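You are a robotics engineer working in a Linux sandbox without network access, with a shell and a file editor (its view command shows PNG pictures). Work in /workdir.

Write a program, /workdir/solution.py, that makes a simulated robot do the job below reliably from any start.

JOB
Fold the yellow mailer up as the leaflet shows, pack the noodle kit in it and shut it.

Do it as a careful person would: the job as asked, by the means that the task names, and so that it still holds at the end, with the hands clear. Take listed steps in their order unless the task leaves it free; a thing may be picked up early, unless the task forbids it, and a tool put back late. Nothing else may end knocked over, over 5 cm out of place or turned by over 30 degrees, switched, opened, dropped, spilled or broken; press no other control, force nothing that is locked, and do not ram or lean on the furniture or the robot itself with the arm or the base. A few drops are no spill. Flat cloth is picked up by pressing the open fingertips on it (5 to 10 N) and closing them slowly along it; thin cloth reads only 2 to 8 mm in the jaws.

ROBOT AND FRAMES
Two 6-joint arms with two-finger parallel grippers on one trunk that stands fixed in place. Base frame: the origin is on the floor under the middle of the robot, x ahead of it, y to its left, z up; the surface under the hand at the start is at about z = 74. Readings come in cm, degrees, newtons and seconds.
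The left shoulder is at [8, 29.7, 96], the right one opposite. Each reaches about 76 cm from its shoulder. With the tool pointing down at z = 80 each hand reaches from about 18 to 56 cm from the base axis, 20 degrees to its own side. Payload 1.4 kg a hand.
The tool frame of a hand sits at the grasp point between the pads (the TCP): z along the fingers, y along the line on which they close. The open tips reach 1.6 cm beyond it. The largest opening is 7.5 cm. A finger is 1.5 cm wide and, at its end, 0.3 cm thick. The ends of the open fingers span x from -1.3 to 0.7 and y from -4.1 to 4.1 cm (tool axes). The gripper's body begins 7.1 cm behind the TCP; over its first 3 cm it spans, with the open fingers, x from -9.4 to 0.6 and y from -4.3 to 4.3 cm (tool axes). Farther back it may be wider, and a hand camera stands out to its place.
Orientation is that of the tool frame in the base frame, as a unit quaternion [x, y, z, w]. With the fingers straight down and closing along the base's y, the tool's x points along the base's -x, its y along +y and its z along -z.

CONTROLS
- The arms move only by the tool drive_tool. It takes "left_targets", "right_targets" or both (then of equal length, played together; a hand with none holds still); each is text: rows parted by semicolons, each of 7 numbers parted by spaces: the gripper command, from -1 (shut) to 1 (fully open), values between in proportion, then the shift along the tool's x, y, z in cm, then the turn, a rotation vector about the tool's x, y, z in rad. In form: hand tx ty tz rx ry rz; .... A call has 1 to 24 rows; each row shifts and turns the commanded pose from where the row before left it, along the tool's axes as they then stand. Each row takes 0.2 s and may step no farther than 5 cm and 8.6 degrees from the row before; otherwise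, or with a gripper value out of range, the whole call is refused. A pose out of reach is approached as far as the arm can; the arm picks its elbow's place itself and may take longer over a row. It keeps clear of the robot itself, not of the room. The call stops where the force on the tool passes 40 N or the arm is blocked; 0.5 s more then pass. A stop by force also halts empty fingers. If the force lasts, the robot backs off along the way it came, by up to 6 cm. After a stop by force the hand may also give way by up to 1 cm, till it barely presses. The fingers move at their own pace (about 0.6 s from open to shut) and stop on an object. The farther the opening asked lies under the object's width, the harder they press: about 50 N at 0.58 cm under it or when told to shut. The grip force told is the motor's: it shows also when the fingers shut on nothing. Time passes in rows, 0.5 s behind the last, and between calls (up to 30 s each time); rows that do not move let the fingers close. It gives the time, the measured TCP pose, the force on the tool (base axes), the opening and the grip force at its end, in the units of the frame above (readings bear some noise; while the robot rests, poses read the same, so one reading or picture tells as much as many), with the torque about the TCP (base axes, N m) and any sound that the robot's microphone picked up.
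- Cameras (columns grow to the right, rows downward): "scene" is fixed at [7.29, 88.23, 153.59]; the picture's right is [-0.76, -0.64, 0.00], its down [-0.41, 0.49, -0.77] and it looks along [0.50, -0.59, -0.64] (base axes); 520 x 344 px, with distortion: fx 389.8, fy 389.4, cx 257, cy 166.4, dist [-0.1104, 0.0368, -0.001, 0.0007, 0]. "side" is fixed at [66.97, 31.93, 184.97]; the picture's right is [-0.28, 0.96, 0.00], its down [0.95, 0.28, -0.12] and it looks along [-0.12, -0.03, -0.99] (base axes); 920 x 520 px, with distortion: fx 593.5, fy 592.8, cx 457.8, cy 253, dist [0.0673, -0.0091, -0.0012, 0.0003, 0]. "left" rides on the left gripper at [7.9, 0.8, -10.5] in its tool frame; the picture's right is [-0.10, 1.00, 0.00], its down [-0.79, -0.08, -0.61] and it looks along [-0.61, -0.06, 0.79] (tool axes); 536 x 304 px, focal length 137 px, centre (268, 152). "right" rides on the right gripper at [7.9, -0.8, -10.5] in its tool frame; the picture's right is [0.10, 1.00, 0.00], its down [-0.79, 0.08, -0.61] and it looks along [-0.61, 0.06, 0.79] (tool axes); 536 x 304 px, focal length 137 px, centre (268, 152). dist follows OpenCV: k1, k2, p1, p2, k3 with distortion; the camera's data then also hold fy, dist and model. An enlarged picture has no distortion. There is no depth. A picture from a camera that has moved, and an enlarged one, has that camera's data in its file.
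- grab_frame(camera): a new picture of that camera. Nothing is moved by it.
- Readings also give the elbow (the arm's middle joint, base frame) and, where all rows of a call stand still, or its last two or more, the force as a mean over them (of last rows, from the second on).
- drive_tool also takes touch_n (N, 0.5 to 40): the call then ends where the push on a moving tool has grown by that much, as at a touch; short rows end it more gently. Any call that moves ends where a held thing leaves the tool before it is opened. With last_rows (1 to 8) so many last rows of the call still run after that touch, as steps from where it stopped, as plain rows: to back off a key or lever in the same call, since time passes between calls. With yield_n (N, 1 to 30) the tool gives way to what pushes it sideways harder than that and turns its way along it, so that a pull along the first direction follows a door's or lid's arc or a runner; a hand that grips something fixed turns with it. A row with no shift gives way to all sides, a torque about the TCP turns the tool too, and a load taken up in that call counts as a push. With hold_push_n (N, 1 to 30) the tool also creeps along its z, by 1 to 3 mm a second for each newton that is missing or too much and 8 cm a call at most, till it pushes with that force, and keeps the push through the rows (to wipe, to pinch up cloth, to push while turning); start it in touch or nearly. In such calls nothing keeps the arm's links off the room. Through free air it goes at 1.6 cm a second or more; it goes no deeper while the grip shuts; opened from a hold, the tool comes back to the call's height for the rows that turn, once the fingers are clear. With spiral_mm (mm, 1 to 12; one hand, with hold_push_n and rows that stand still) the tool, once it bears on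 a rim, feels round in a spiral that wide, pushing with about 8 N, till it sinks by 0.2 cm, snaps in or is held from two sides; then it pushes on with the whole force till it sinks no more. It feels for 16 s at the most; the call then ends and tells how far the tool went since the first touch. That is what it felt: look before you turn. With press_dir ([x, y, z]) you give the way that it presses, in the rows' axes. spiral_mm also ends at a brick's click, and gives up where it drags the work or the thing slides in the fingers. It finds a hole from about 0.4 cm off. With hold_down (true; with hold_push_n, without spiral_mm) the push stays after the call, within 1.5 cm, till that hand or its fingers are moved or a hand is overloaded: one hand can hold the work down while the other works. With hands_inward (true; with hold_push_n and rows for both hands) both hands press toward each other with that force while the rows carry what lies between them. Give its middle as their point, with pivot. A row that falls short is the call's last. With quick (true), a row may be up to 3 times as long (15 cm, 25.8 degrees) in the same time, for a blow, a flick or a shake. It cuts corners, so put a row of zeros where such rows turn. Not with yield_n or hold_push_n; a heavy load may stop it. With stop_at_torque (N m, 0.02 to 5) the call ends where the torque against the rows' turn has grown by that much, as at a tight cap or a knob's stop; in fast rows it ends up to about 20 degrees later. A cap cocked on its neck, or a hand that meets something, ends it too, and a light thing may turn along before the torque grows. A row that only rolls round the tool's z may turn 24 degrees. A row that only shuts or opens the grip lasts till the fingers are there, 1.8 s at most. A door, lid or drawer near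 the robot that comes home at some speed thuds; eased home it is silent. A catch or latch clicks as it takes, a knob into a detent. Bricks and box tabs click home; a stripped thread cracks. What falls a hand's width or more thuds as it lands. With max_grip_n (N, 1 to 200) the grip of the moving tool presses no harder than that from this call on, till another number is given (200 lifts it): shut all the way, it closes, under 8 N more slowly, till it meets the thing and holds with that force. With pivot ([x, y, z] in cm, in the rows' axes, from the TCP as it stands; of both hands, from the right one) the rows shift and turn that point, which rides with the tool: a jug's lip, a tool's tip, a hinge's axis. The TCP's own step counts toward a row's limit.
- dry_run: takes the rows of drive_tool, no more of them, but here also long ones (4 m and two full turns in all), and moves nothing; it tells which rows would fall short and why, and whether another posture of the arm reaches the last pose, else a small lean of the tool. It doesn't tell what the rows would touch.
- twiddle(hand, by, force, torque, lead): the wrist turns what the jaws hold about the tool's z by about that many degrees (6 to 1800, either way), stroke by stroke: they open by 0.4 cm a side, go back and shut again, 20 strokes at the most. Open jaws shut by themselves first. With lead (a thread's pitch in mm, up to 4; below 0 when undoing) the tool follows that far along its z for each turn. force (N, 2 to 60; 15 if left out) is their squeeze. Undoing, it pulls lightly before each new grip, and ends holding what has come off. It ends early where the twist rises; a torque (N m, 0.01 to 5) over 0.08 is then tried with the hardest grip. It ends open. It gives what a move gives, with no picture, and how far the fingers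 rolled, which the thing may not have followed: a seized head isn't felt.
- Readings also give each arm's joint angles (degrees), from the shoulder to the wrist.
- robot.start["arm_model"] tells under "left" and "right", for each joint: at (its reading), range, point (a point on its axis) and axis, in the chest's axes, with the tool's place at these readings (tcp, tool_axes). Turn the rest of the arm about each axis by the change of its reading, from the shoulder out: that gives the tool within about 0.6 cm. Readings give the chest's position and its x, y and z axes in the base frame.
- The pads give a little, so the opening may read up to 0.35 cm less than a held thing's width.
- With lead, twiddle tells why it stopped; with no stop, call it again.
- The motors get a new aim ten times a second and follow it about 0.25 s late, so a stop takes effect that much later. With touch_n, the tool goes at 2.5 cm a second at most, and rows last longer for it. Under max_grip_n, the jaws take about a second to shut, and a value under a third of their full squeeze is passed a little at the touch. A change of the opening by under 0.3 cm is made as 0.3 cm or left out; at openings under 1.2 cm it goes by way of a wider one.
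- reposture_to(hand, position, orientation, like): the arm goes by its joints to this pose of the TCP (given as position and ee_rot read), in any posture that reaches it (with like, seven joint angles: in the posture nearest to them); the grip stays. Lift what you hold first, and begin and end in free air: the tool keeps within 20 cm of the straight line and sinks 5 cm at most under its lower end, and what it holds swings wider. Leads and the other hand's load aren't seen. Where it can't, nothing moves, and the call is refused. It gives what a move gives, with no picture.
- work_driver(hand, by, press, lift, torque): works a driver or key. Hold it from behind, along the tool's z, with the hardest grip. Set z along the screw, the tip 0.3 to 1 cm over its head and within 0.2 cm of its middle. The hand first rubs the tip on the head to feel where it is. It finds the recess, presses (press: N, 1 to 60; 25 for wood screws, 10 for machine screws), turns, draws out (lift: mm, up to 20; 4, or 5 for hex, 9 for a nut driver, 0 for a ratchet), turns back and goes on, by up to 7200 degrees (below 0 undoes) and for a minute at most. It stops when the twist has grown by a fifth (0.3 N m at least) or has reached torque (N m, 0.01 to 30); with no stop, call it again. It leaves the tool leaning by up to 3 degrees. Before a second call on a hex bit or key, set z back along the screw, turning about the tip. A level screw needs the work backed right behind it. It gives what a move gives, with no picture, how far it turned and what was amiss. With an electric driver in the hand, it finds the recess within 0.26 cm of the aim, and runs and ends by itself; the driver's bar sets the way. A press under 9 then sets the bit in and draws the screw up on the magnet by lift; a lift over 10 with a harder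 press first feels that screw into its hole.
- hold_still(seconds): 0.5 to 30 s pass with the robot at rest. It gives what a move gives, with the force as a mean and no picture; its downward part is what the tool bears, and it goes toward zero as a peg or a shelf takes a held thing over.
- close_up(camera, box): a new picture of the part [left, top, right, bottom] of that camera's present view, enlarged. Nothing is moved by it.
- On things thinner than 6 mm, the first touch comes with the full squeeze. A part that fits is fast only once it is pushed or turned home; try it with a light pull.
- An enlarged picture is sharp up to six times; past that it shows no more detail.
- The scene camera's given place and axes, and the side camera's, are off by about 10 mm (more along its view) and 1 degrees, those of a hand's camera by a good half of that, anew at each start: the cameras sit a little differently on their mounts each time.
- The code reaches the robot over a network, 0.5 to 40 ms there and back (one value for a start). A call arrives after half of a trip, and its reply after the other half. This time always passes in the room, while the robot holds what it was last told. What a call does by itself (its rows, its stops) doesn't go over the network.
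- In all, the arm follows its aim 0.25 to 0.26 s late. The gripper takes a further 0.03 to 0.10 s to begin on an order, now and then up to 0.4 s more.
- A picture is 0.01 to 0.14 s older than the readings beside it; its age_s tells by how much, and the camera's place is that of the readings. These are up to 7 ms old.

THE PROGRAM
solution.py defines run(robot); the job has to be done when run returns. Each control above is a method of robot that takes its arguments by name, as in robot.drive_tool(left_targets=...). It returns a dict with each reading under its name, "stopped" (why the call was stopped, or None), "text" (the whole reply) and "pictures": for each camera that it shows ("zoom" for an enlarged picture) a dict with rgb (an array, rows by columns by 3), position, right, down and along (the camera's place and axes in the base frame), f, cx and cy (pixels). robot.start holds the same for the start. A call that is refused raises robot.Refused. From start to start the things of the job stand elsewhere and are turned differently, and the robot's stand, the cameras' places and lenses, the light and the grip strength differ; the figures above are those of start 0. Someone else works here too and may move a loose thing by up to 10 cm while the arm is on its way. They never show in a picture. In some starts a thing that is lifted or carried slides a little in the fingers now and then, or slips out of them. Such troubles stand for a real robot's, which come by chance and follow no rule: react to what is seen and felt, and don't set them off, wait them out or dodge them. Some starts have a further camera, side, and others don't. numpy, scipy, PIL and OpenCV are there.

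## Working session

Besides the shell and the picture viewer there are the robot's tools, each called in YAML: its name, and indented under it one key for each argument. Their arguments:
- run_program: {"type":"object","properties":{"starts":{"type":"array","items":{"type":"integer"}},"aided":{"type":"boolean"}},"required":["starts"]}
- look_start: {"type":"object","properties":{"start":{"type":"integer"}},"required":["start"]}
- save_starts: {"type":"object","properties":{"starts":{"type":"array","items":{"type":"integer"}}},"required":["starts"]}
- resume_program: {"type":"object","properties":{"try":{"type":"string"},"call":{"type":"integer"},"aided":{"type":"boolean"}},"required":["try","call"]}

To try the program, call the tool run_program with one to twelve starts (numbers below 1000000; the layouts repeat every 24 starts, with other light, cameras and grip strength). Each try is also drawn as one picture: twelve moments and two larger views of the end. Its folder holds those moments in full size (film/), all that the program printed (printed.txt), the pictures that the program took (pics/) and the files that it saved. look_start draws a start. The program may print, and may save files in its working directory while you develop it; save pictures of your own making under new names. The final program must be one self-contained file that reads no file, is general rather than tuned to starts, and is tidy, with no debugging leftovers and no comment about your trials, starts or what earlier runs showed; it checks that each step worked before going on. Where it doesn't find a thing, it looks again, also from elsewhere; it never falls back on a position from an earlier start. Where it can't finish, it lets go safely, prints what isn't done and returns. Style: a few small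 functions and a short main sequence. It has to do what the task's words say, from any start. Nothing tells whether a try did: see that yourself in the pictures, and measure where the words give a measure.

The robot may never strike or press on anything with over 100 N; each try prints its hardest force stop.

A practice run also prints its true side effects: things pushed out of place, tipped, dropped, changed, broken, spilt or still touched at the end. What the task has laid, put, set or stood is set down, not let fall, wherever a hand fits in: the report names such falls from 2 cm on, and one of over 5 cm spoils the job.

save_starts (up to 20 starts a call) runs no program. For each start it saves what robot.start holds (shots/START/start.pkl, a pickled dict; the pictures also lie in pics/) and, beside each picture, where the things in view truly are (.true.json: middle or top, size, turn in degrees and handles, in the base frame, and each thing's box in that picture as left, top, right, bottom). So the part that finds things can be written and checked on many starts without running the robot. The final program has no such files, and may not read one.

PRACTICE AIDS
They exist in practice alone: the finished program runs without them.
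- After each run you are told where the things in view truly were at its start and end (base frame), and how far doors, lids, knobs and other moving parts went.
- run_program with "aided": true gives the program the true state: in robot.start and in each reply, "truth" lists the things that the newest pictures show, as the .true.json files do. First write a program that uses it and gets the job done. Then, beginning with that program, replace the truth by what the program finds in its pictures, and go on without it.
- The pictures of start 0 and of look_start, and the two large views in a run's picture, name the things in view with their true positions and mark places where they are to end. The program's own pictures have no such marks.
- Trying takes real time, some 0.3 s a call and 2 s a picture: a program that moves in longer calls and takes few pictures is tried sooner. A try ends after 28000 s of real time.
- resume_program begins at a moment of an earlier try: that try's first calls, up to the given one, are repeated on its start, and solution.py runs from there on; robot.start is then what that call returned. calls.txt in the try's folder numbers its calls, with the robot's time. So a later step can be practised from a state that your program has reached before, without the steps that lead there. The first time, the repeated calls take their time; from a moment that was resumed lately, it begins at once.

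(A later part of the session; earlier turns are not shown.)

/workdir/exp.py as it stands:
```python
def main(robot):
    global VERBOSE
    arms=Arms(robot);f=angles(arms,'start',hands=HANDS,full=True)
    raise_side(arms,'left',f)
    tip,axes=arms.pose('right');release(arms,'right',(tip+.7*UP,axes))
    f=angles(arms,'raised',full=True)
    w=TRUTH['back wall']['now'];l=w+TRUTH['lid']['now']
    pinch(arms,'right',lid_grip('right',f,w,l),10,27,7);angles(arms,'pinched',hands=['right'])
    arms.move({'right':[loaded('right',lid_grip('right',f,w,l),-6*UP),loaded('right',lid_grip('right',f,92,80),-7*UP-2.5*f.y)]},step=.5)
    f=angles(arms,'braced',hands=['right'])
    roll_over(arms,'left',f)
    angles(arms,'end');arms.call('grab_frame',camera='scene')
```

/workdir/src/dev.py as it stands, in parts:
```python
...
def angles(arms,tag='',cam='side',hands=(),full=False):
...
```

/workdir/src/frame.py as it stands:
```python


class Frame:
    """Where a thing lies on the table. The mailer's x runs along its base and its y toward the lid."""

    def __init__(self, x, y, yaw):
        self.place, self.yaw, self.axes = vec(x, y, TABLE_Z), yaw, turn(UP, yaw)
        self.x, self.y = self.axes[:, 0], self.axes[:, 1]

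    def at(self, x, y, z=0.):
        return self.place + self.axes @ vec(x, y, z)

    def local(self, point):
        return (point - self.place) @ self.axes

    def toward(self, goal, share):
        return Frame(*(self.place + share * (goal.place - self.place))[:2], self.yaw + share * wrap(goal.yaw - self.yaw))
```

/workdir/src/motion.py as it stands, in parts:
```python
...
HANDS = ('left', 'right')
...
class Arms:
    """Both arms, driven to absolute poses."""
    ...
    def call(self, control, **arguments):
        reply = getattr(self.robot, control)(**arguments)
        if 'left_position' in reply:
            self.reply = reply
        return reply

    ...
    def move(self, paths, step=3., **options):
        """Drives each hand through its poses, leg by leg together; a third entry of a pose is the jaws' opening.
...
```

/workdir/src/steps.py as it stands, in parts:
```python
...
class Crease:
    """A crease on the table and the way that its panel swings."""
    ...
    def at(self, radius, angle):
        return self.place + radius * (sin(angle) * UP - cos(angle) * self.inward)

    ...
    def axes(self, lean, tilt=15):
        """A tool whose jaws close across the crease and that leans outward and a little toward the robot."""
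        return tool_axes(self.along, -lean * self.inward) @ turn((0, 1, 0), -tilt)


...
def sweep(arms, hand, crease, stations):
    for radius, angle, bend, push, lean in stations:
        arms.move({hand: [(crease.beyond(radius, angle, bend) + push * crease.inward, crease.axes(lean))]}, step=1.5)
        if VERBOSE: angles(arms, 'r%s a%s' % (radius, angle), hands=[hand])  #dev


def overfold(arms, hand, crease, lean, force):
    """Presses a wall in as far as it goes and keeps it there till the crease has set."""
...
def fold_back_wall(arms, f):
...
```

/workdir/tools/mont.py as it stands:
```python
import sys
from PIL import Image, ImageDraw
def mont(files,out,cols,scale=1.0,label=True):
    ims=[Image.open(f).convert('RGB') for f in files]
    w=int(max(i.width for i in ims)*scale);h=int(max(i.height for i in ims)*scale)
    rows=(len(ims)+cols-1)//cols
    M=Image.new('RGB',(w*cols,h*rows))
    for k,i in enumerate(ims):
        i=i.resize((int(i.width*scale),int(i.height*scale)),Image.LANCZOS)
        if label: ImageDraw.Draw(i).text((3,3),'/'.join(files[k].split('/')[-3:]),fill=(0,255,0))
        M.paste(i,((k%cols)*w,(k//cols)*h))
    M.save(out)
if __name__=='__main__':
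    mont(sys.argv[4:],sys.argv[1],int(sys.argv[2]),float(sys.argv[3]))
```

```bash
cd /workdir; ls; cat mk.sh; wc -l src/*.py exp.py; cat src/motion.py
```

```text
__pycache__
exp.py
mk.sh
pics
runs
shots
solution.py
src
start0
t.py
tools
v
#!/bin/bash
cd /workdir; cat src/motion.py src/frame.py $(ls src/steps.py 2>/dev/null) src/dev.py exp.py > solution.py; python3 -m py_compile solution.py
   48 src/dev.py
   17 src/frame.py
  214 src/motion.py
  227 src/steps.py
   12 exp.py
  518 total
import re

import cv2
import numpy as np
from scipy.optimize import least_squares
from scipy.spatial.transform import Rotation

HANDS = ('left', 'right')
UP = np.array([0., 0., 1.])
TABLE_Z = 74.


class Trouble(Exception):
    """A step that could not be done."""


def vec(*values):
    return np.array(values, float)


def unit(v):
    return v / np.linalg.norm(v)


def sin(degrees):
    return np.sin(np.radians(degrees))


def cos(degrees):
    return np.cos(np.radians(degrees))


def wrap(degrees):
    return (degrees + 180) % 360 - 180


def rotation(radians):
    return cv2.Rodrigues(np.asarray(radians, float))[0]


def turn(axis, degrees):
    return rotation(np.radians(degrees) * unit(np.asarray(axis, float)))


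def turn_between(first, second):
    """The rotation vector from one orientation to another, in the axes of the first."""
    return Rotation.from_matrix(first.T @ second).as_rotvec()


def other(hand):
    return HANDS[hand == 'left']


def tool_axes(camera_side, lean=(0, 0, 0)):
    """A tool that points down, then leans so that the wrist goes the way of lean, by its length in degrees."""
    x = unit(vec(camera_side[0], camera_side[1], 0))
    return rotation(np.radians(np.cross(UP, lean))) @ np.stack([x, np.cross(-UP, x), -UP], 1)


# ---- The arm: a pose is (place of the fingertips' end, orientation) ----

SHOULDER = {'left': vec(6, 30, 96), 'right': vec(6, -30, 96)}
UPPER_ARM, FOREARM, ELBOW_BEND, WRIST = 26.4, 25.23, np.radians(13.75), 7.39
WRIST_TO_TIP, TCP_TO_TIP = vec(4.38, 0, 18.25), vec(0, 0, 1.6)
WIDEST = 7.5
JOINT_LOW = np.radians([-140, -88, 22, -88, -88, -118])
JOINT_HIGH = np.radians([140, 118, 175, 88, 88, 118])
JOINT_STIFFNESS = vec(22000, 22000, 22000, 1750, 1400, 800)


def forward(hand, q):
    """The pose at these joint angles, and how the fingertips move with each joint."""
    swing = rotation(q[0] * UP)
    shoulder = SHOULDER[hand] + 2 * swing[:, 0]
    elbow = shoulder + UPPER_ARM * swing @ vec(np.sin(q[1]), 0, np.cos(q[1]))
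    fore = q[1] + q[2] - ELBOW_BEND
    pitch_joint = elbow + FOREARM * swing @ vec(np.sin(fore), 0, np.cos(fore))
    pitched = swing @ rotation([0, q[1:4].sum(), 0])
    wrist = pitch_joint + WRIST * pitched[:, 2]
    axes = pitched @ rotation([q[4], 0, 0]) @ rotation([0, 0, q[5]])
    tip = wrist + axes @ WRIST_TO_TIP
    points = np.array([SHOULDER[hand], shoulder, elbow, pitch_joint, wrist, wrist])
    hinges = np.array([UP] + 3 * [swing[:, 1]] + [pitched[:, 0], axes[:, 2]])
    return (tip, axes), np.cross(hinges, tip - points)


def joints(hand, pose):
    """The joint angles of a pose; beyond the arm's length the elbow comes out below its range."""
    wrist = pose[0] - pose[1] @ WRIST_TO_TIP - SHOULDER[hand]
    swing = np.arctan2(wrist[1], wrist[0])
    axes = rotation(-swing * UP) @ pose[1]
    pitch = np.arctan2(axes[0, 2], axes[2, 2]) % (2 * np.pi)
    out = np.hypot(*wrist[:2]) - 2 - WRIST * np.sin(pitch)
    up = wrist[2] - WRIST * np.cos(pitch)
    bend = np.arccos(np.clip((out ** 2 + up ** 2 - UPPER_ARM ** 2 - FOREARM ** 2) / (2 * UPPER_ARM * FOREARM), -1, 1))
    lift = np.arctan2(out, up) - np.arctan2(FOREARM * np.sin(bend), UPPER_ARM + FOREARM * np.cos(bend))
    elbow = bend + ELBOW_BEND
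    return vec(swing, lift, elbow, pitch - lift - elbow,
               np.arcsin(np.clip(-axes[1, 2], -1, 1)), np.arctan2(axes[1, 0], axes[1, 1]))


def slack(hand, pose):
    """Degrees by which the pose keeps off the nearest joint limit."""
    q = joints(hand, pose)
    return np.degrees(min((q - JOINT_LOW).min(), (JOINT_HIGH - q).min()))


def loaded(hand, pose, force):
    """The aim with which the soft arm stands at a pose while it exerts a force there."""
    q = joints(hand, pose)
    return forward(hand, q + forward(hand, q)[1] @ force / JOINT_STIFFNESS)[0]


def blend(first, second, share):
    return (first[0] + share * (second[0] - first[0]),
            first[1] @ rotation(share * turn_between(first[1], second[1])))


def row_text(first, second):
    grip = np.clip(2 * second[2] / WIDEST - 1, -1, 1)
    shift = first[1].T @ (second[0] - second[1] @ TCP_TO_TIP - first[0]) + TCP_TO_TIP
    return ' '.join('%.5f' % v for v in (grip, *shift, *turn_between(first[1], second[1])))


class Arms:
    """Both arms, driven to absolute poses."""

    def __init__(self, robot):
        self.robot, self.reply, self.carrying = robot, robot.start, False
        self.aim = {hand: self.pose(hand) for hand in HANDS}
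        self.gap = {hand: WIDEST if self.width(hand) > 4 else 0. for hand in HANDS}

    def call(self, control, **arguments):
        reply = getattr(self.robot, control)(**arguments)
        if 'left_position' in reply:
            self.reply = reply
        return reply

    def pose(self, hand):
        axes = Rotation.from_quat(self.reply[hand + '_ee_rot']).as_matrix()
        return self.reply[hand + '_position'] + axes @ TCP_TO_TIP, axes

    def force(self, hand):
        return vec(*self.reply[hand + '_ft_force'])

    def width(self, hand):
        return self.reply[hand + '_gripper_width']

    def move(self, paths, step=3., **options):
        """Drives each hand through its poses, leg by leg together; a third entry of a pose is the jaws' opening.
        Tells whether all rows ran in full."""
        rows = {hand: [(*self.aim[hand], self.gap[hand])] for hand in paths}
        for leg in range(max(map(len, paths.values()))):
            ends = {hand: (rows[hand][-1], (*path[min(leg, len(path) - 1)], rows[hand][-1][2]))
                    for hand, path in paths.items()}
            count = int(np.ceil(max(max(np.linalg.norm(b[0] - a[0]) / step, 1, abs(b[2] - a[2]) / step,
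                                        np.linalg.norm(turn_between(a[1], b[1])) / .12) for a, b in ends.values())))
            for hand, (a, b) in ends.items():
                rows[hand] += [(*blend(a, b, share), a[2] + share * (b[2] - a[2]))
                               for share in np.arange(1, count + 1) / count]
        total = len(rows[hand]) - 1
        for first in range(0, total, 24):
            last = min(total, first + 24)
            targets = {hand + '_targets': ';'.join(row_text(*rows[hand][k:k + 2]) for k in range(first, last))
                       for hand in paths}
            reply = self.call('drive_tool', **targets, **options)
            self.aim.update({hand: rows[hand][last][:2] for hand in paths})
            self.gap.update({hand: rows[hand][last][2] for hand in paths})
            if reply['stopped'] or 'out of reach' in reply['text']:
                wanted = dict(self.aim)
                for hand in HANDS if reply['stopped'] else paths:
                    self.aim_afresh(hand, reply['stopped'])
                if 'left the tool' not in (reply['stopped'] or '') or self.carrying:
                    return False
                row = first + int(re.search(r'row (\d+)', reply['stopped']).group(1))
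                return self.move({hand: rows[hand][row:] if hand in paths else [wanted[hand]] for hand in HANDS}, step, **options)
        return True

    def aim_afresh(self, hand, stopped):
        """Makes the aim known again after a call that ended early."""
        self.aim[hand] = self.pose(hand)
        if not stopped:
            try:
                self.call('reposture_to', hand=hand, position=list(self.reply[hand + '_position']),
                          orientation=list(self.reply[hand + '_ee_rot']))
            except self.robot.Refused:
                pass

    def route(self, hand, pose, height):
        """Poses that lead up to a height, across by the joints, and down to a pose."""
        ends = [(vec(*tip[:2], max(tip[2], TABLE_Z + height)), axes) for tip, axes in (self.aim[hand], pose[:2])]
        first, last = (np.clip(joints(hand, end), JOINT_LOW, JOINT_HIGH) for end in ends)
        across = [forward(hand, first + share * (last - first))[0] for share in np.linspace(0, 1, 5)]
        return across + [pose]

    def travel(self, poses, height=10.):
        return self.move({hand: self.route(hand, pose, height) for hand, pose in poses.items()}, step=4.)

    def park(self, *hands, height=12.):
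        self.travel({hand: (SHOULDER[hand] + vec(24, 0, TABLE_Z - 96 + 16), tool_axes((-1, 0))) for hand in hands}, height)

    def feel_down(self, poses):
        """Lowers hands from about a centimetre above a surface until they touch it. Gives the poses of touch."""
        self.move({hand: [pose] for hand, pose in poses.items()}, step=1.5)
        free = {hand: self.force(hand) for hand in poses}
        touch = {}
        for depth in np.arange(.3, 3.1, .3):
            self.move({hand: [(tip - depth * UP, axes)] for hand, (tip, axes) in poses.items() if hand not in touch})
            for hand in set(poses) - set(touch):
                if (self.force(hand) - free[hand])[2] > 3.5:
                    touch[hand] = (vec(*poses[hand][0][:2], self.pose(hand)[0][2]), poses[hand][1])
            if len(touch) == len(poses):
                return touch
        raise Trouble('there was nothing to touch under the hand')
```

```bash
cd /workdir; cat src/frame.py src/steps.py src/dev.py exp.py; cat tools/last.sh
```

```text
class Frame:
    """Where a thing lies on the table. The mailer's x runs along its base and its y toward the lid."""

    def __init__(self, x, y, yaw):
        self.place, self.yaw, self.axes = vec(x, y, TABLE_Z), yaw, turn(UP, yaw)
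        self.x, self.y = self.axes[:, 0], self.axes[:, 1]

    def at(self, x, y, z=0.):
        return self.place + self.axes @ vec(x, y, z)

    def local(self, point):
        return (point - self.place) @ self.axes

    def toward(self, goal, share):
        return Frame(*(self.place + share * (goal.place - self.place))[:2], self.yaw + share * wrap(goal.yaw - self.yaw))


def hold(arms, hand, tip, axes, force=16., height=10.):
    """Presses the shut fingertips down on a place. Gives the pose of touch."""
    arms.gap[hand] = 0
    arms.travel({hand: (tip + 2 * UP, axes)}, height)
    touch = arms.feel_down({hand: (tip + UP, axes)})[hand]
    arms.move({hand: [loaded(hand, touch, -force * UP)]}, step=1)
    return touch


def let_up(arms, hand, touch, height=10.):
    arms.move({hand: [(touch[0] + .5 * UP, touch[1]), (touch[0] + height * UP, touch[1])]})


class Crease:
    """A crease on the table and the way that its panel swings."""

    def __init__(self, place, inward):
        self.place, self.inward = place, inward
        self.along = np.cross(UP, inward)
        self.along *= -np.sign(self.along[0])

    def at(self, radius, angle):
        return self.place + radius * (sin(angle) * UP - cos(angle) * self.inward)

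    def beyond(self, radius, angle, bend):
        """A place on the panel that follows the wall, which is bent against the wall."""
        return self.at(min(radius, WALL), angle) + self.at(max(0, radius - WALL), angle + bend) - self.place

    def axes(self, lean, tilt=15):
        """A tool whose jaws close across the crease and that leans outward and a little toward the robot."""
        return tool_axes(self.along, -lean * self.inward) @ turn((0, 1, 0), -tilt)


WALL = 6.2


PRIES = [(0, 3, -3, 3.2), (0, 8, 0, 3.6), (0, -3, -7, 3.2), (15, 10, -2, 3.6), (0, 3, 2, 4.2)]


def pry(arms, hand, crease, width, back=0):
    """Raises a flat panel by 2 cm: the fingertips push against its edge and carry it up."""
    along, inward = crease.along, crease.inward
    for twist, tilt, lean, push in PRIES:
        axes = tool_axes(along * cos(twist) + inward * sin(twist), (tilt + back) * along - lean * inward)
        outside = crease.at(width + 1.8, 0)
        arms.gap[hand] = 0
        arms.travel({hand: (outside + 2 * UP, axes)}, 4)
        crease.place[2] = outside[2] = arms.feel_down({hand: (outside + UP, axes)})[hand][0][2]
        arc = lambda heights: [(crease.at(width, np.degrees(np.arcsin(h / width))) + push * inward, axes) for h in heights]
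        arms.move({hand: [(outside - .6 * UP, axes)] + arc([-.6])}, step=.7)
        arms.move({hand: arc(np.r_[np.arange(-.4, 1.1, .18), 1.4, 2])})
        angles(arms, 'pried', hands=[hand])  #dev
        tip = arms.pose(hand)[0]
        if (arms.aim[hand][0] - tip) @ inward > 1:
            crease.place += ((tip - crease.at(np.sqrt(width ** 2 - 4), 0)) @ inward - .6) * inward
            return axes
    raise Trouble('a flat panel would not come up')


def raise_panel(arms, hand, crease, width, back=0):
    """Takes a flat panel up to about 60 degrees by its edge. Gives the tool's orientation."""
    for _ in range(3):
        flat = pry(arms, hand, crease, width, back)
        axes = turn(np.cross(crease.inward, UP), 10) @ flat
        arms.move({hand: [(crease.at(width, 21) + 3 * crease.inward, axes)]
                   + [(crease.at(width, a) + 2.7 * crease.inward, axes) for a in range(26, 59, 8)]}, step=.5)
        angles(arms, 'raised', hands=[hand])  #dev
        if (arms.aim[hand][0] - arms.pose(hand)[0]) @ crease.inward > .7:
            return axes
    raise Trouble('a panel kept slipping off the fingertips')


def get_under(arms, hand, crease, width):
    """Lets a raised panel spring back and puts the fingertips under it."""
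    axes = arms.aim[hand][1]
    arms.move({hand: [(crease.at(width, 58) - 1.5 * crease.inward, axes), (crease.at(width + 4, 35), axes),
                      (crease.at(width + 3, 9), crease.axes(63)), (crease.at(4.8, 18), crease.axes(63))]}, step=2)
    angles(arms, 'under', hands=[hand])  #dev


def sweep(arms, hand, crease, stations):
    for radius, angle, bend, push, lean in stations:
        arms.move({hand: [(crease.beyond(radius, angle, bend) + push * crease.inward, crease.axes(lean))]}, step=1.5)
        if VERBOSE: angles(arms, 'r%s a%s' % (radius, angle), hands=[hand])  #dev


def overfold(arms, hand, crease, lean, force):
    """Presses a wall in as far as it goes and keeps it there till the crease has set."""
    for angle in range(128, 170, 4):
        arms.move({hand: [(crease.at(4.7, angle), crease.axes(lean))]})
        if arms.force(hand) @ unit(crease.at(1, 53) - crease.place) > force:
            break
    arms.call('hold_still', seconds=7)
    angles(arms, 'over %d' % angle, hands=[hand])  #dev


def fold_back_wall(arms, f):
    touch = hold(arms, 'right', f.at(3, -3.2), tool_axes(-f.x, -40 * f.y), 16)
    crease = Crease(f.at(0, 6.6), -f.y)
    pry(arms, 'left', crease, 24.7)
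    sweep(arms, 'left', crease, [(24.7, 5, 10, 2.3, 10), (24.7, 7, 18, 2, 35), (24.7, 9, 30, 1.8, 62), (22, 10, 32, 0, 68),
                                 (18, 14, 32, 0, 70), (12, 24, 30, 0, 72), (6, 48, 0, 0, 72), (4.7, 70, 0, 0, 70),
                                 (4.7, 90, 0, 0, 65), (4.7, 120, 0, 0, 50)])
    overfold(arms, 'left', crease, 30, 10)
    arms.move({'left': [(crease.at(4.7, a), crease.axes(min(65, 170 - a))) for a in range(130, 69, -20)]
               + [(crease.at(18, 30), crease.axes(60))]}, step=1.5)
    angles(arms, 'free', hands=['left'])  #dev
    return touch


def fold_front_wall(arms, f, held):
    over, down = tool_axes(-f.x, -45 * f.x), tool_axes(-f.x, -25 * f.x)
    arms.move({'left': [(f.at(-5, 26, 20), over), (f.at(-5, 22, 28), over), (f.at(-5, -1, 28), over), (f.at(-5, 0, 10), down)]}, step=4)
    touch = hold(arms, 'left', f.at(-2.5, 1), down, 14, 2)
    let_up(arms, 'right', held, 6)
    angles(arms, 'handed over', hands=HANDS)  #dev
    crease = Crease(f.at(4.5, -6.6), f.y)
    raise_panel(arms, 'right', crease, 6.2)
    get_under(arms, 'right', crease, 6.2)
    sweep(arms, 'right', crease, [(4.7, 45, 0, 0, 62), (4.7, 85, 0, 0, 55), (4.7, 115, 0, 0, 35)])
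    overfold(arms, 'right', crease, 24, 7)
    arms.move({'right': [(crease.at(4.7, a), crease.axes(40)) for a in range(130, 69, -20)]
               + [(crease.at(12, 40), crease.axes(30))]}, step=1.5)
    angles(arms, 'free', hands=['right'])  #dev
    arms.park('right')
    let_up(arms, 'left', touch, 9)


def slide_by_wall(arms, f, goal):
    grip = lambda frame, z=0, gap=0: (frame.at(-5, -6.9, 3.2 + z), tool_axes(-frame.x, -8 * frame.x - 4 * frame.y), gap)
    arms.move({'left': [grip(f, 6, 5), grip(f, 0, 5), grip(f)]})
    arms.move({'left': [grip(f)] * 2 + [grip(f.toward(goal, share), .2) for share in np.linspace(0, 1, 7)]})
    angles(arms, 'sliding', hands=['left'])  #dev
    arms.move({'left': [grip(goal, 0, 4), grip(goal, 0, 4), grip(goal, 7, 4)]})


SIDE = {'left': -1, 'right': 1}


def hold_base(arms, hand, f):
    return hold(arms, hand, f.at(SIDE[hand], -3), tool_axes(-f.y, 15 * SIDE[hand] * f.x - 10 * f.y), 12, 12)


def fold_ear(arms, hand, f, end):
    side = SIDE[hand]
    at = lambda r, a, z=3.3, lean=44: (f.at(side * (10.3 + r * cos(a)), end * (6.9 - r * sin(a)), z),
                                       tool_axes(-side * f.x - .25 * f.y, lean * side * f.x - 5 * f.y))
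    arms.gap[hand] = 0
    arms.travel({hand: at(11, -18, 4)}, 9)
    arms.move({hand: [at(5.6, -35)] + [at(4.2, a) for a in range(-20, 101, 20)] + [at(4.2, 120, 3, 40), at(4.2, 146, 2.4, 36)]}, step=1.5)
    arms.call('hold_still', seconds=6)
    angles(arms, 'ear', hands=[hand])  #dev
    arms.move({hand: [at(4.2, 120, 3, 40), at(4.5, 100), at(5, 70), at(7, 40), at(11, 30, 5)]}, step=2)


def crease_side(arms, hand, f):
    out = SIDE[hand] * f.x
    top = Crease(f.at(17 * SIDE[hand], -3), -out)
    axes = raise_panel(arms, hand, top, 6.2)
    arms.move({hand: [(top.at(r, a) + push * top.inward, axes) for r, a, push in ((6.1, 68, 2.5), (5.9, 78, 2.2), (5.6, 90, 1.2))]}, step=.5)
    for r, a, lean in INNER:
        arms.move({hand: [(top.at(r, a), top.axes(lean, 5))]}, step=.7)
    angles(arms, 'a%d' % a, hands=[hand])  #dev
    arms.move({hand: [(top.at(4.6, a), top.axes(15, 5)) for a in (150, 120, 90, 60)]}, step=1.5)
    angles(arms, 'creased', hands=[hand])  #dev


def raise_side(arms, hand, f):
    root = Crease(f.at(10.6 * SIDE[hand], -4), -SIDE[hand] * f.x)
    raise_panel(arms, hand, root, 6.6, 14)
    get_under(arms, hand, root, 6.6)


INNER = ((4.9, 110, 0), (4.5, 128, 5), (4.3, 145, 10), (4.3, 162, 12))


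def roll_over(arms, hand, f):
    out = SIDE[hand] * f.x
    root = Crease(f.at(10.6 * SIDE[hand], -3), -out)
    sweep(arms, hand, root, [(5, 35, 0, 0, 64), (5.2, 52, 0, 0, 64)])
    fork = lambda dx, z, gap, lean: (root.place + dx * out + z * UP + gap / 2 * (sin(lean) * UP - cos(lean) * out), root.axes(lean), gap)
    for st in FORK:
        ok = arms.move({hand: [fork(*st)]}, step=1, max_grip_n=25)
        angles(arms, str(st), hands=[hand], cam='side')  #dev
        if not ok or arms.force(hand)[2] > 25: break


FORK = [(3.2, 4.2, 5.3, 64), (1.5, 4.8, 5.5, 64), (0, 5, 5.8, 60), (-1.1, 4.8, 5.8, 56), (-1.3, 4.6, 5.4, 45), (-1.3, 4.4, 4.4, 36), (-1.2, 4.2, 3.6, 26), (-1, 3.8, 2.8, 16), (-.8, 3.4, 1.8, 8),
        (-.5, 3, 0, 0), (-.1, 2.4, 0, 0), (0, 1.8, 0, 0), (1, 1.8, 2.5, 0), (1, 9, 2.5, 0)]


def lid_grip(hand, f, wall, lid):
    """The pose in which a hand pinches the lid and its tuck from above, with the back wall and the lid at these slopes."""
    out = SIDE[hand] * f.x
    tip = f.at(4 * SIDE[hand], 6.6 + WALL * cos(wall) + 11 * cos(lid), WALL * sin(wall) + 11 * sin(lid))
    return tip, turn(f.x, lid - 90) @ tool_axes(out)


def wall_grip(hand, f, lean):
    """The pose in which a hand pinches the front wall, which then leans inward by so many degrees."""
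    out = SIDE[hand] * f.x
    return f.at(4.5 * SIDE[hand], -6.6 + 3.2 * sin(lean), 3.2), tool_axes(out, 18 * out + lean * f.y)


def ear_grip(hand, f, lean):
    """The pose in which a hand pinches its back ear, whose wall then leans inward by so many degrees."""
    tip = f.at(10.7 * SIDE[hand], 6.6 - 4.2 * cos(lean) - 2.5 * sin(lean), 2.5 * cos(lean) - 4.2 * sin(lean))
    return tip, tool_axes(-f.y, -(42 + lean) * f.y)


def pinch(arms, hand, pose, depth=6., height=10., gap=4.5):
    """Comes down over an upright panel and shuts the jaws on it."""
    tip, axes = pose
    arms.gap[hand] = gap
    arms.travel({hand: (tip - depth * axes[:, 2], axes)}, height)
    arms.move({hand: [pose, pose + (0,), pose]}, max_grip_n=25)


def brace(arms, hand, pose, force=12.):
    arms.move({hand: [loaded(hand, pose, -force * UP)]}, step=1)


def release(arms, hand, pose):
    tip, axes = pose
    arms.move({hand: [pose, (tip + .2 * UP, axes, 3), (tip + .2 * UP, axes), (tip + 8 * UP, axes)]}, step=2)
np.set_printoptions(precision=2,suppress=True,linewidth=200)
import pickle
_LOG=open('log.txt','w')
def print(*a):
    _LOG.write(' '.join(str(x) for x in a)+'\n');_LOG.flush()
VERBOSE=False;STRICT=True;TRUTH={};NCALL=[0]
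_call=Arms.call
def _note(r):
    for t in r.get('truth',[]) or []: TRUTH[t['name'].replace('yellow mailer ','')]=t
def _dcall(self,control,**k):
    r=_call(self,control,**k);NCALL[0]+=1;_note(r)
    extra=[l for l in r['text'].split('\n') if not l.startswith(('stops so','stopped in','time','left_','right_','chest','left joints','right joints'))]
    if control not in('grab_frame','close_up') and (extra or r['stopped']): print('  !#%d'%NCALL[0],r['stopped'] or '',*extra)
    if STRICT and control=='drive_tool' and 'left the tool' not in r['text'] and (r.get('stopped') or 'out of reach' in r['text']): angles(self,'STOP',hands=HANDS,full=True);_call(self,'grab_frame',camera='scene');quit_now()
    return r
Arms.call=_dcall
def true_frame():
    m=TRUTH['yellow mailer'];return Frame(m['centre'][0],m['centre'][1],m['yaw'])
LAST={}
def angles(arms,tag='',cam='side',hands=(),full=False):
    r=arms.call('grab_frame',camera=cam);m=TRUTH['yellow mailer']
    ab=lambda n:''.join(w[0] for w in n.replace('yellow mailer ','').split()).upper()
    now={ab(t['name']):t['now'] for t in r['truth'] if 'now' in t}
    M=(*m['centre'],m['yaw'],m['tilt']);txt=''
    if 'M' not in LAST or np.abs(np.subtract(M,LAST['M'])).max()>.25 or full: txt='M%s '%(M,);LAST['M']=M
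    if not any(t['name']=='yellow mailer' for t in r['truth']): txt+='(base unseen) '
    for k in sorted(now):
        if abs(now[k]-LAST.get(k,0))>1.5 or (full and abs(now[k])>1.5): txt+=f'{k}={now[k]:.0f} ';LAST[k]=now[k]
    print(f'#{NCALL[0]} {tag}:',txt,*[state(arms,h) for h in hands])
    return true_frame()
def state(arms,h):
    f=true_frame();p=arms.pose(h)[0];s=lambda v,n=1:'('+' '.join('%.*f'%(n,x) for x in v)+')'
    return '| %s tip%s aim%s F%s'%(h[0],s(f.local(p)),s(f.local(arms.aim[h][0])),s(f.axes.T@arms.force(h),0))+(' w%.2f'%arms.width(h) if arms.width(h)>.01 else '')
def show(arms,h,tag=''):
    print('    ',tag,state(arms,h))
_move=Arms.move
def _dmove(self,paths,*a,**k):
    for h,p in paths.items():
        s=[slack(h,x) for x in p];i=int(np.argmin(s))
        if s[i]<4: print('  !slack',h,i,round(s[i]),np.degrees(joints(h,p[i])).round())
    return _move(self,paths,*a,**k)
Arms.move=_dmove

def quit_now():
    raise Trouble('stop')
def run(robot):
    try: main(robot)
    except Trouble as e: print('TROUBLE',e)
def main(robot):
    global VERBOSE
    arms=Arms(robot);f=angles(arms,'start',hands=HANDS,full=True)
    raise_side(arms,'left',f)
    tip,axes=arms.pose('right');release(arms,'right',(tip+.7*UP,axes))
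    f=angles(arms,'raised',full=True)
    w=TRUTH['back wall']['now'];l=w+TRUTH['lid']['now']
    pinch(arms,'right',lid_grip('right',f,w,l),10,27,7);angles(arms,'pinched',hands=['right'])
    arms.move({'right':[loaded('right',lid_grip('right',f,w,l),-6*UP),loaded('right',lid_grip('right',f,92,80),-7*UP-2.5*f.y)]},step=.5)
    f=angles(arms,'braced',hands=['right'])
    roll_over(arms,'left',f)
    angles(arms,'end');arms.call('grab_frame',camera='scene')
#!/bin/bash
# usage: last.sh cols scale
cd /workdir; D=$(ls -d runs/* | tail -1); echo $D; cat $(find $D -name log.txt) | cut -c1-${W:-230}; tail -5 $D/printed.txt
rm -f v/a.png; python3 tools/mont.py 2>/dev/null v/a.png ${1:-4} ${2:-.8} $(ls $D/pics/*.png | grep -v 000_ | grep "${G:-png}")
```

```bash
cd /workdir; ls start0/pics tools runs/058_start10 runs/058_start10/pics; cat runs/058_start10/log.txt | cut -c1-250; cat runs/057_start10/log.txt | cut -c1-250
```

```text
runs/058_start10:
calls.txt
film
film.png
log.txt
pics
printed.txt
solution.py

runs/058_start10/pics:
220_side.json
220_side.png
221_side.json
221_side.png
230_side.json
230_side.png
232_side.json
232_side.png
235_side.json
235_side.png
237_side.json
237_side.png
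239_side.json
239_side.png
240_scene.json
240_scene.png

start0/pics:
000_left.json
000_left.png
000_right.json
000_right.png
000_scene.json
000_scene.png
000_side.json
000_side.png

tools:
crop.py
exp_side.py
geo.py
kin.py
last.sh
lay.py
lib0.py
lib1.py
mont.py
rect.py
top.py
#1 start: M(41.8, 3.1, 74.1, -94.0, 0) BW=77 FW=87 LBE=84 LFE=91 LIW=77 RBE=86 RFE=86  | l tip(-19.8 -3.1 3.9) aim(-19.8 -3.1 3.9) F(1 -0 -0) | r tip(4.9 -7.1 2.4) aim(4.9 -7.1 2.4) F(1 -1 20) w0.14
#9 pried: LIW=97 LOW=19 LWT=4  | l tip(-16.0 -4.5 2.2) aim(-13.7 -4.0 2.3) F(-6 -0 1)
#11 raised: LIW=79 LOW=58 LWT=0  | l tip(-13.2 -4.5 5.7) aim(-11.1 -4.0 5.9) F(-6 -1 7)
#13 under: LOW=27  | l tip(-14.7 -4.3 1.7) aim(-14.8 -4.0 1.8) F(-1 1 -1)
#15 raised: M(41.8, 3.0, 74.1, -94.0, 0) FW=86 L=2 LBE=84 LFE=91 LIW=78 LOW=27 RBE=86 RFE=86 
  !slack right 5 -23 [ 32.  63.  14. 111.  -6. -54.]
  !#16  right hand out of reach, approached as far as the arm can: row 13 (row 13: joint 4 at its end (1 is at the shoulder); short by 4.1 cm and 5.0 degrees)
#17 STOP: M(41.8, 3.0, 74.6, -93.0, 4) BW=65 FW=86 L=2 LBE=84 LFE=91 LIW=78 LOW=25 RBE=86 RFE=86 TF=3  | l tip(-14.9 -4.1 1.7) aim(-15.0 -3.7 1.8) F(-1 1 -1) | r tip(5.2 10.7 15.0) aim(4.7 -7.2 11.1) F(2 -3 -3) w6.98
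TROUBLE stop
#1 start: M(42.0, 3.4, 74.3, -91.0, 1) BW=78 FW=86 L=2  | l tip(-3.1 -7.5 3.7) aim(-3.1 -7.5 3.7) F(2 1 -0) w0.12
#3 braced: M(41.9, 3.4, 74.1, -91.0, 0)  | l tip(-3.2 -7.7 3.2) aim(-3.6 -8.5 2.4) F(-1 -0 17) w0.12
#7 ear: RFE=148  | r tip(6.9 -4.8 2.1) aim(6.8 -4.6 2.4) F(0 1 -0)
#12 ear: BW=77 RBE=148 RFE=87  | r tip(6.9 4.2 2.1) aim(6.8 4.6 2.4) F(1 -0 1)
#16 right ears: RBE=87 
#21 braced: M(41.8, 3.2, 74.1, -94.0, 0)  | r tip(4.9 -7.1 2.4) aim(5.9 -7.7 2.0) F(1 -1 19) w0.14
#25 ear: LFE=155  | l tip(-7.0 -4.8 2.3) aim(-6.8 -4.6 2.4) F(-1 -0 -0)
#30 ear: LBE=144 LFE=91  | l tip(-7.0 4.1 2.2) aim(-6.8 4.6 2.4) F(-1 -1 0)
#41 pried: LBE=84 LIW=10 LWT=9  | l tip(-22.5 -3.4 1.9) aim(-19.8 -3.0 1.8) F(-8 2 0)
#43 raised: LIW=45  | l tip(-20.2 -3.4 5.1) aim(-17.8 -3.0 5.1) F(-5 1 6)
#49 a158: LIW=152  | l tip(-13.7 -3.4 1.4) aim(-13.3 -3.0 1.4) F(0 0 2)
#51 creased: LIW=77 LWT=1  | l tip(-19.8 -3.2 3.9) aim(-19.6 -3.0 3.8) F(0 -0 0)
  !#54  the left forearm leant on something, up to 6 N
  !#55  the left forearm leant on something, up to 10 N
  !#56  the left forearm leant on something, up to 11 N
#58 pried: M(42.0, 2.8, 74.1, -95.0, 0) BW=70 LIW=124 LWT=4  | l tip(-14.6 -4.0 2.8) aim(-14.0 -3.5 3.0) F(-1 -1 -1)
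#71 pried: LIW=100 LOW=19  | l tip(-16.1 -4.1 1.8) aim(-13.6 -3.5 2.0) F(-6 1 0)
#73 raised: LIW=79 LOW=55 LWT=0  | l tip(-13.5 -4.1 5.2) aim(-11.3 -3.4 5.6) F(-6 -0 7)
#75 under: LOW=24  | l tip(-15.3 -4.0 1.4) aim(-15.0 -3.5 1.4) F(-1 0 -2)
#77 creased: M(42.0, 2.8, 74.1, -95.0, 0) BW=70 FW=86 L=2 LBE=84 LFE=91 LIW=78 LOW=24 RBE=86 RFE=86 
#80 pinched: M(41.6, 1.2, 74.1, -93.0, 0) RBE=94  | r tip(9.0 2.7 3.1) aim(9.2 3.1 3.4) F(0 -0 0) w0.14
#83 braced: M(41.8, 1.1, 74.1, -92.0, 0) BW=76  | r tip(9.1 2.0 2.0) aim(10.5 -1.1 -0.4) F(0 -3 27) w0.15
#87 (1.5, 4.4, 5.3, 64): M(41.8, 1.0, 74.5, -92.0, 2) LBE=100 LFE=138 LOW=92 RBE=97 ROW=2  | l tip(-11.7 -3.1 5.8) aim(-11.0 -3.0 6.8) F(-5 0 -4) w5.22
#89 (0, 5, 5.8, 60): M(41.8, 0.0, 74.7, -90.0, 3) FW=87 LBE=105 LFE=171 RBE=102 RFE=93  | l tip(-11.4 -3.0 6.1) aim(-10.3 -2.7 7.5) F(-11 -3 -1) w5.68
#91 (-1.1, 4.8, 5.8, 56): M(41.5, -1.5, 74.4, -87.0, 2) LBE=98 RBE=107 RFE=100  | l tip(-11.8 -2.8 5.8) aim(-10.7 -1.9 7.2) F(-10 -2 -1) w5.68
#93 (-1.3, 4.6, 5.4, 45): M(41.1, -2.0, 74.1, -85.0, 0) RFE=101 ROW=1  | l tip(-12.0 -2.5 5.5) aim(-10.7 -1.1 6.5) F(-12 -2 3) w5.31
#95 (-1.3, 4.4, 4.4, 36):  | l tip(-11.7 -2.3 5.3) aim(-10.9 -1.1 5.7) F(-8 -2 5) w4.33
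#97 (-1.2, 4.2, 3.6, 26): LBE=91 LFE=107 LIW=76 LOW=91  | l tip(-11.6 -1.6 4.7) aim(-11.1 -1.1 5.0) F(-1 -1 1) w3.59
#99 (-1, 3.8, 2.8, 16): LBE=88 LFE=101 LOW=86  | l tip(-11.9 -1.3 4.1) aim(-11.6 -1.0 4.2) F(-2 -0 1) w2.83
#101 (-0.8, 3.4, 1.8, 8): LOW=82  | l tip(-12.4 -1.3 3.5) aim(-12.2 -0.9 3.5) F(-0 -0 1) w1.83
#103 (-0.5, 3, 0, 0): LBE=84 LOW=66  | l tip(-13.6 -1.2 2.9) aim(-13.4 -0.8 3.0) F(-2 -2 0)
#105 (-0.1, 2.4, 0, 0):  | l tip(-14.2 -1.1 2.3) aim(-13.8 -0.7 2.4) F(-1 -1 2)
#107 (0, 1.8, 0, 0): LOW=68  | l tip(-14.3 -0.9 1.7) aim(-13.9 -0.6 1.8) F(-1 -1 2)
#109 (1, 1.8, 2.5, 0): LBE=88 LOW=83  | l tip(-14.1 -1.0 1.6) aim(-13.7 -0.6 1.8) F(-1 -1 1) w2.48
#111 (1, 9, 2.5, 0): LBE=84 LOW=50  | l tip(-13.9 -0.9 8.7) aim(-13.7 -0.6 9.0) F(-1 -0 -1) w2.49
#112 end: 
```

View /workdir/start0/pics/000_side.png

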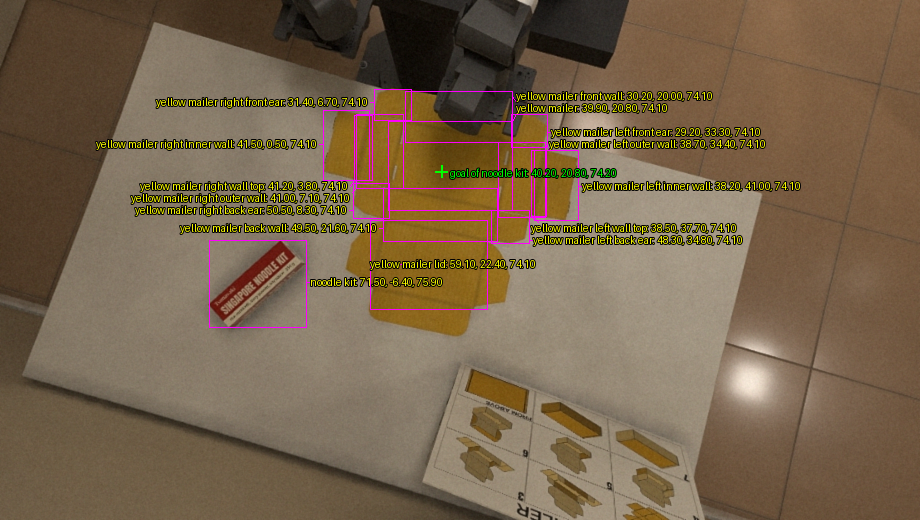

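```bash
cd /workdir; cat > exp.py <<'EOF'
def main(robot):
    arms=Arms(robot);f=angles(arms,'start',hands=HANDS,full=True)
    touch=fold_back_wall(arms,f)
    crease = Crease(f.at(0, 6.6), -f.y);crease.place[2]=touch[0][2]
    for n in (1,2):
        sweep(arms,'left',crease,[(10,40,0,0,65),(4.7, 70, 0, 0, 70),(4.7, 90, 0, 0, 65), (4.7, 120, 0, 0, 50)])
        overfold(arms, 'left', crease, 30, 10)
        for k in range(n): arms.call('hold_still',seconds=30)
        angles(arms,'held',hands=['left'])
        arms.move({'left': [(crease.at(4.7, a), crease.axes(min(65, 170 - a))) for a in range(130, 69, -20)]
               + [(crease.at(18, 30), crease.axes(60))]}, step=1.5)
        angles(arms, 'free', hands=['left'],full=True)
        arms.call('hold_still',seconds=20)
        angles(arms, 'later', hands=['left'],full=True)
EOF
./mk.sh
```

```text
(no output)
```

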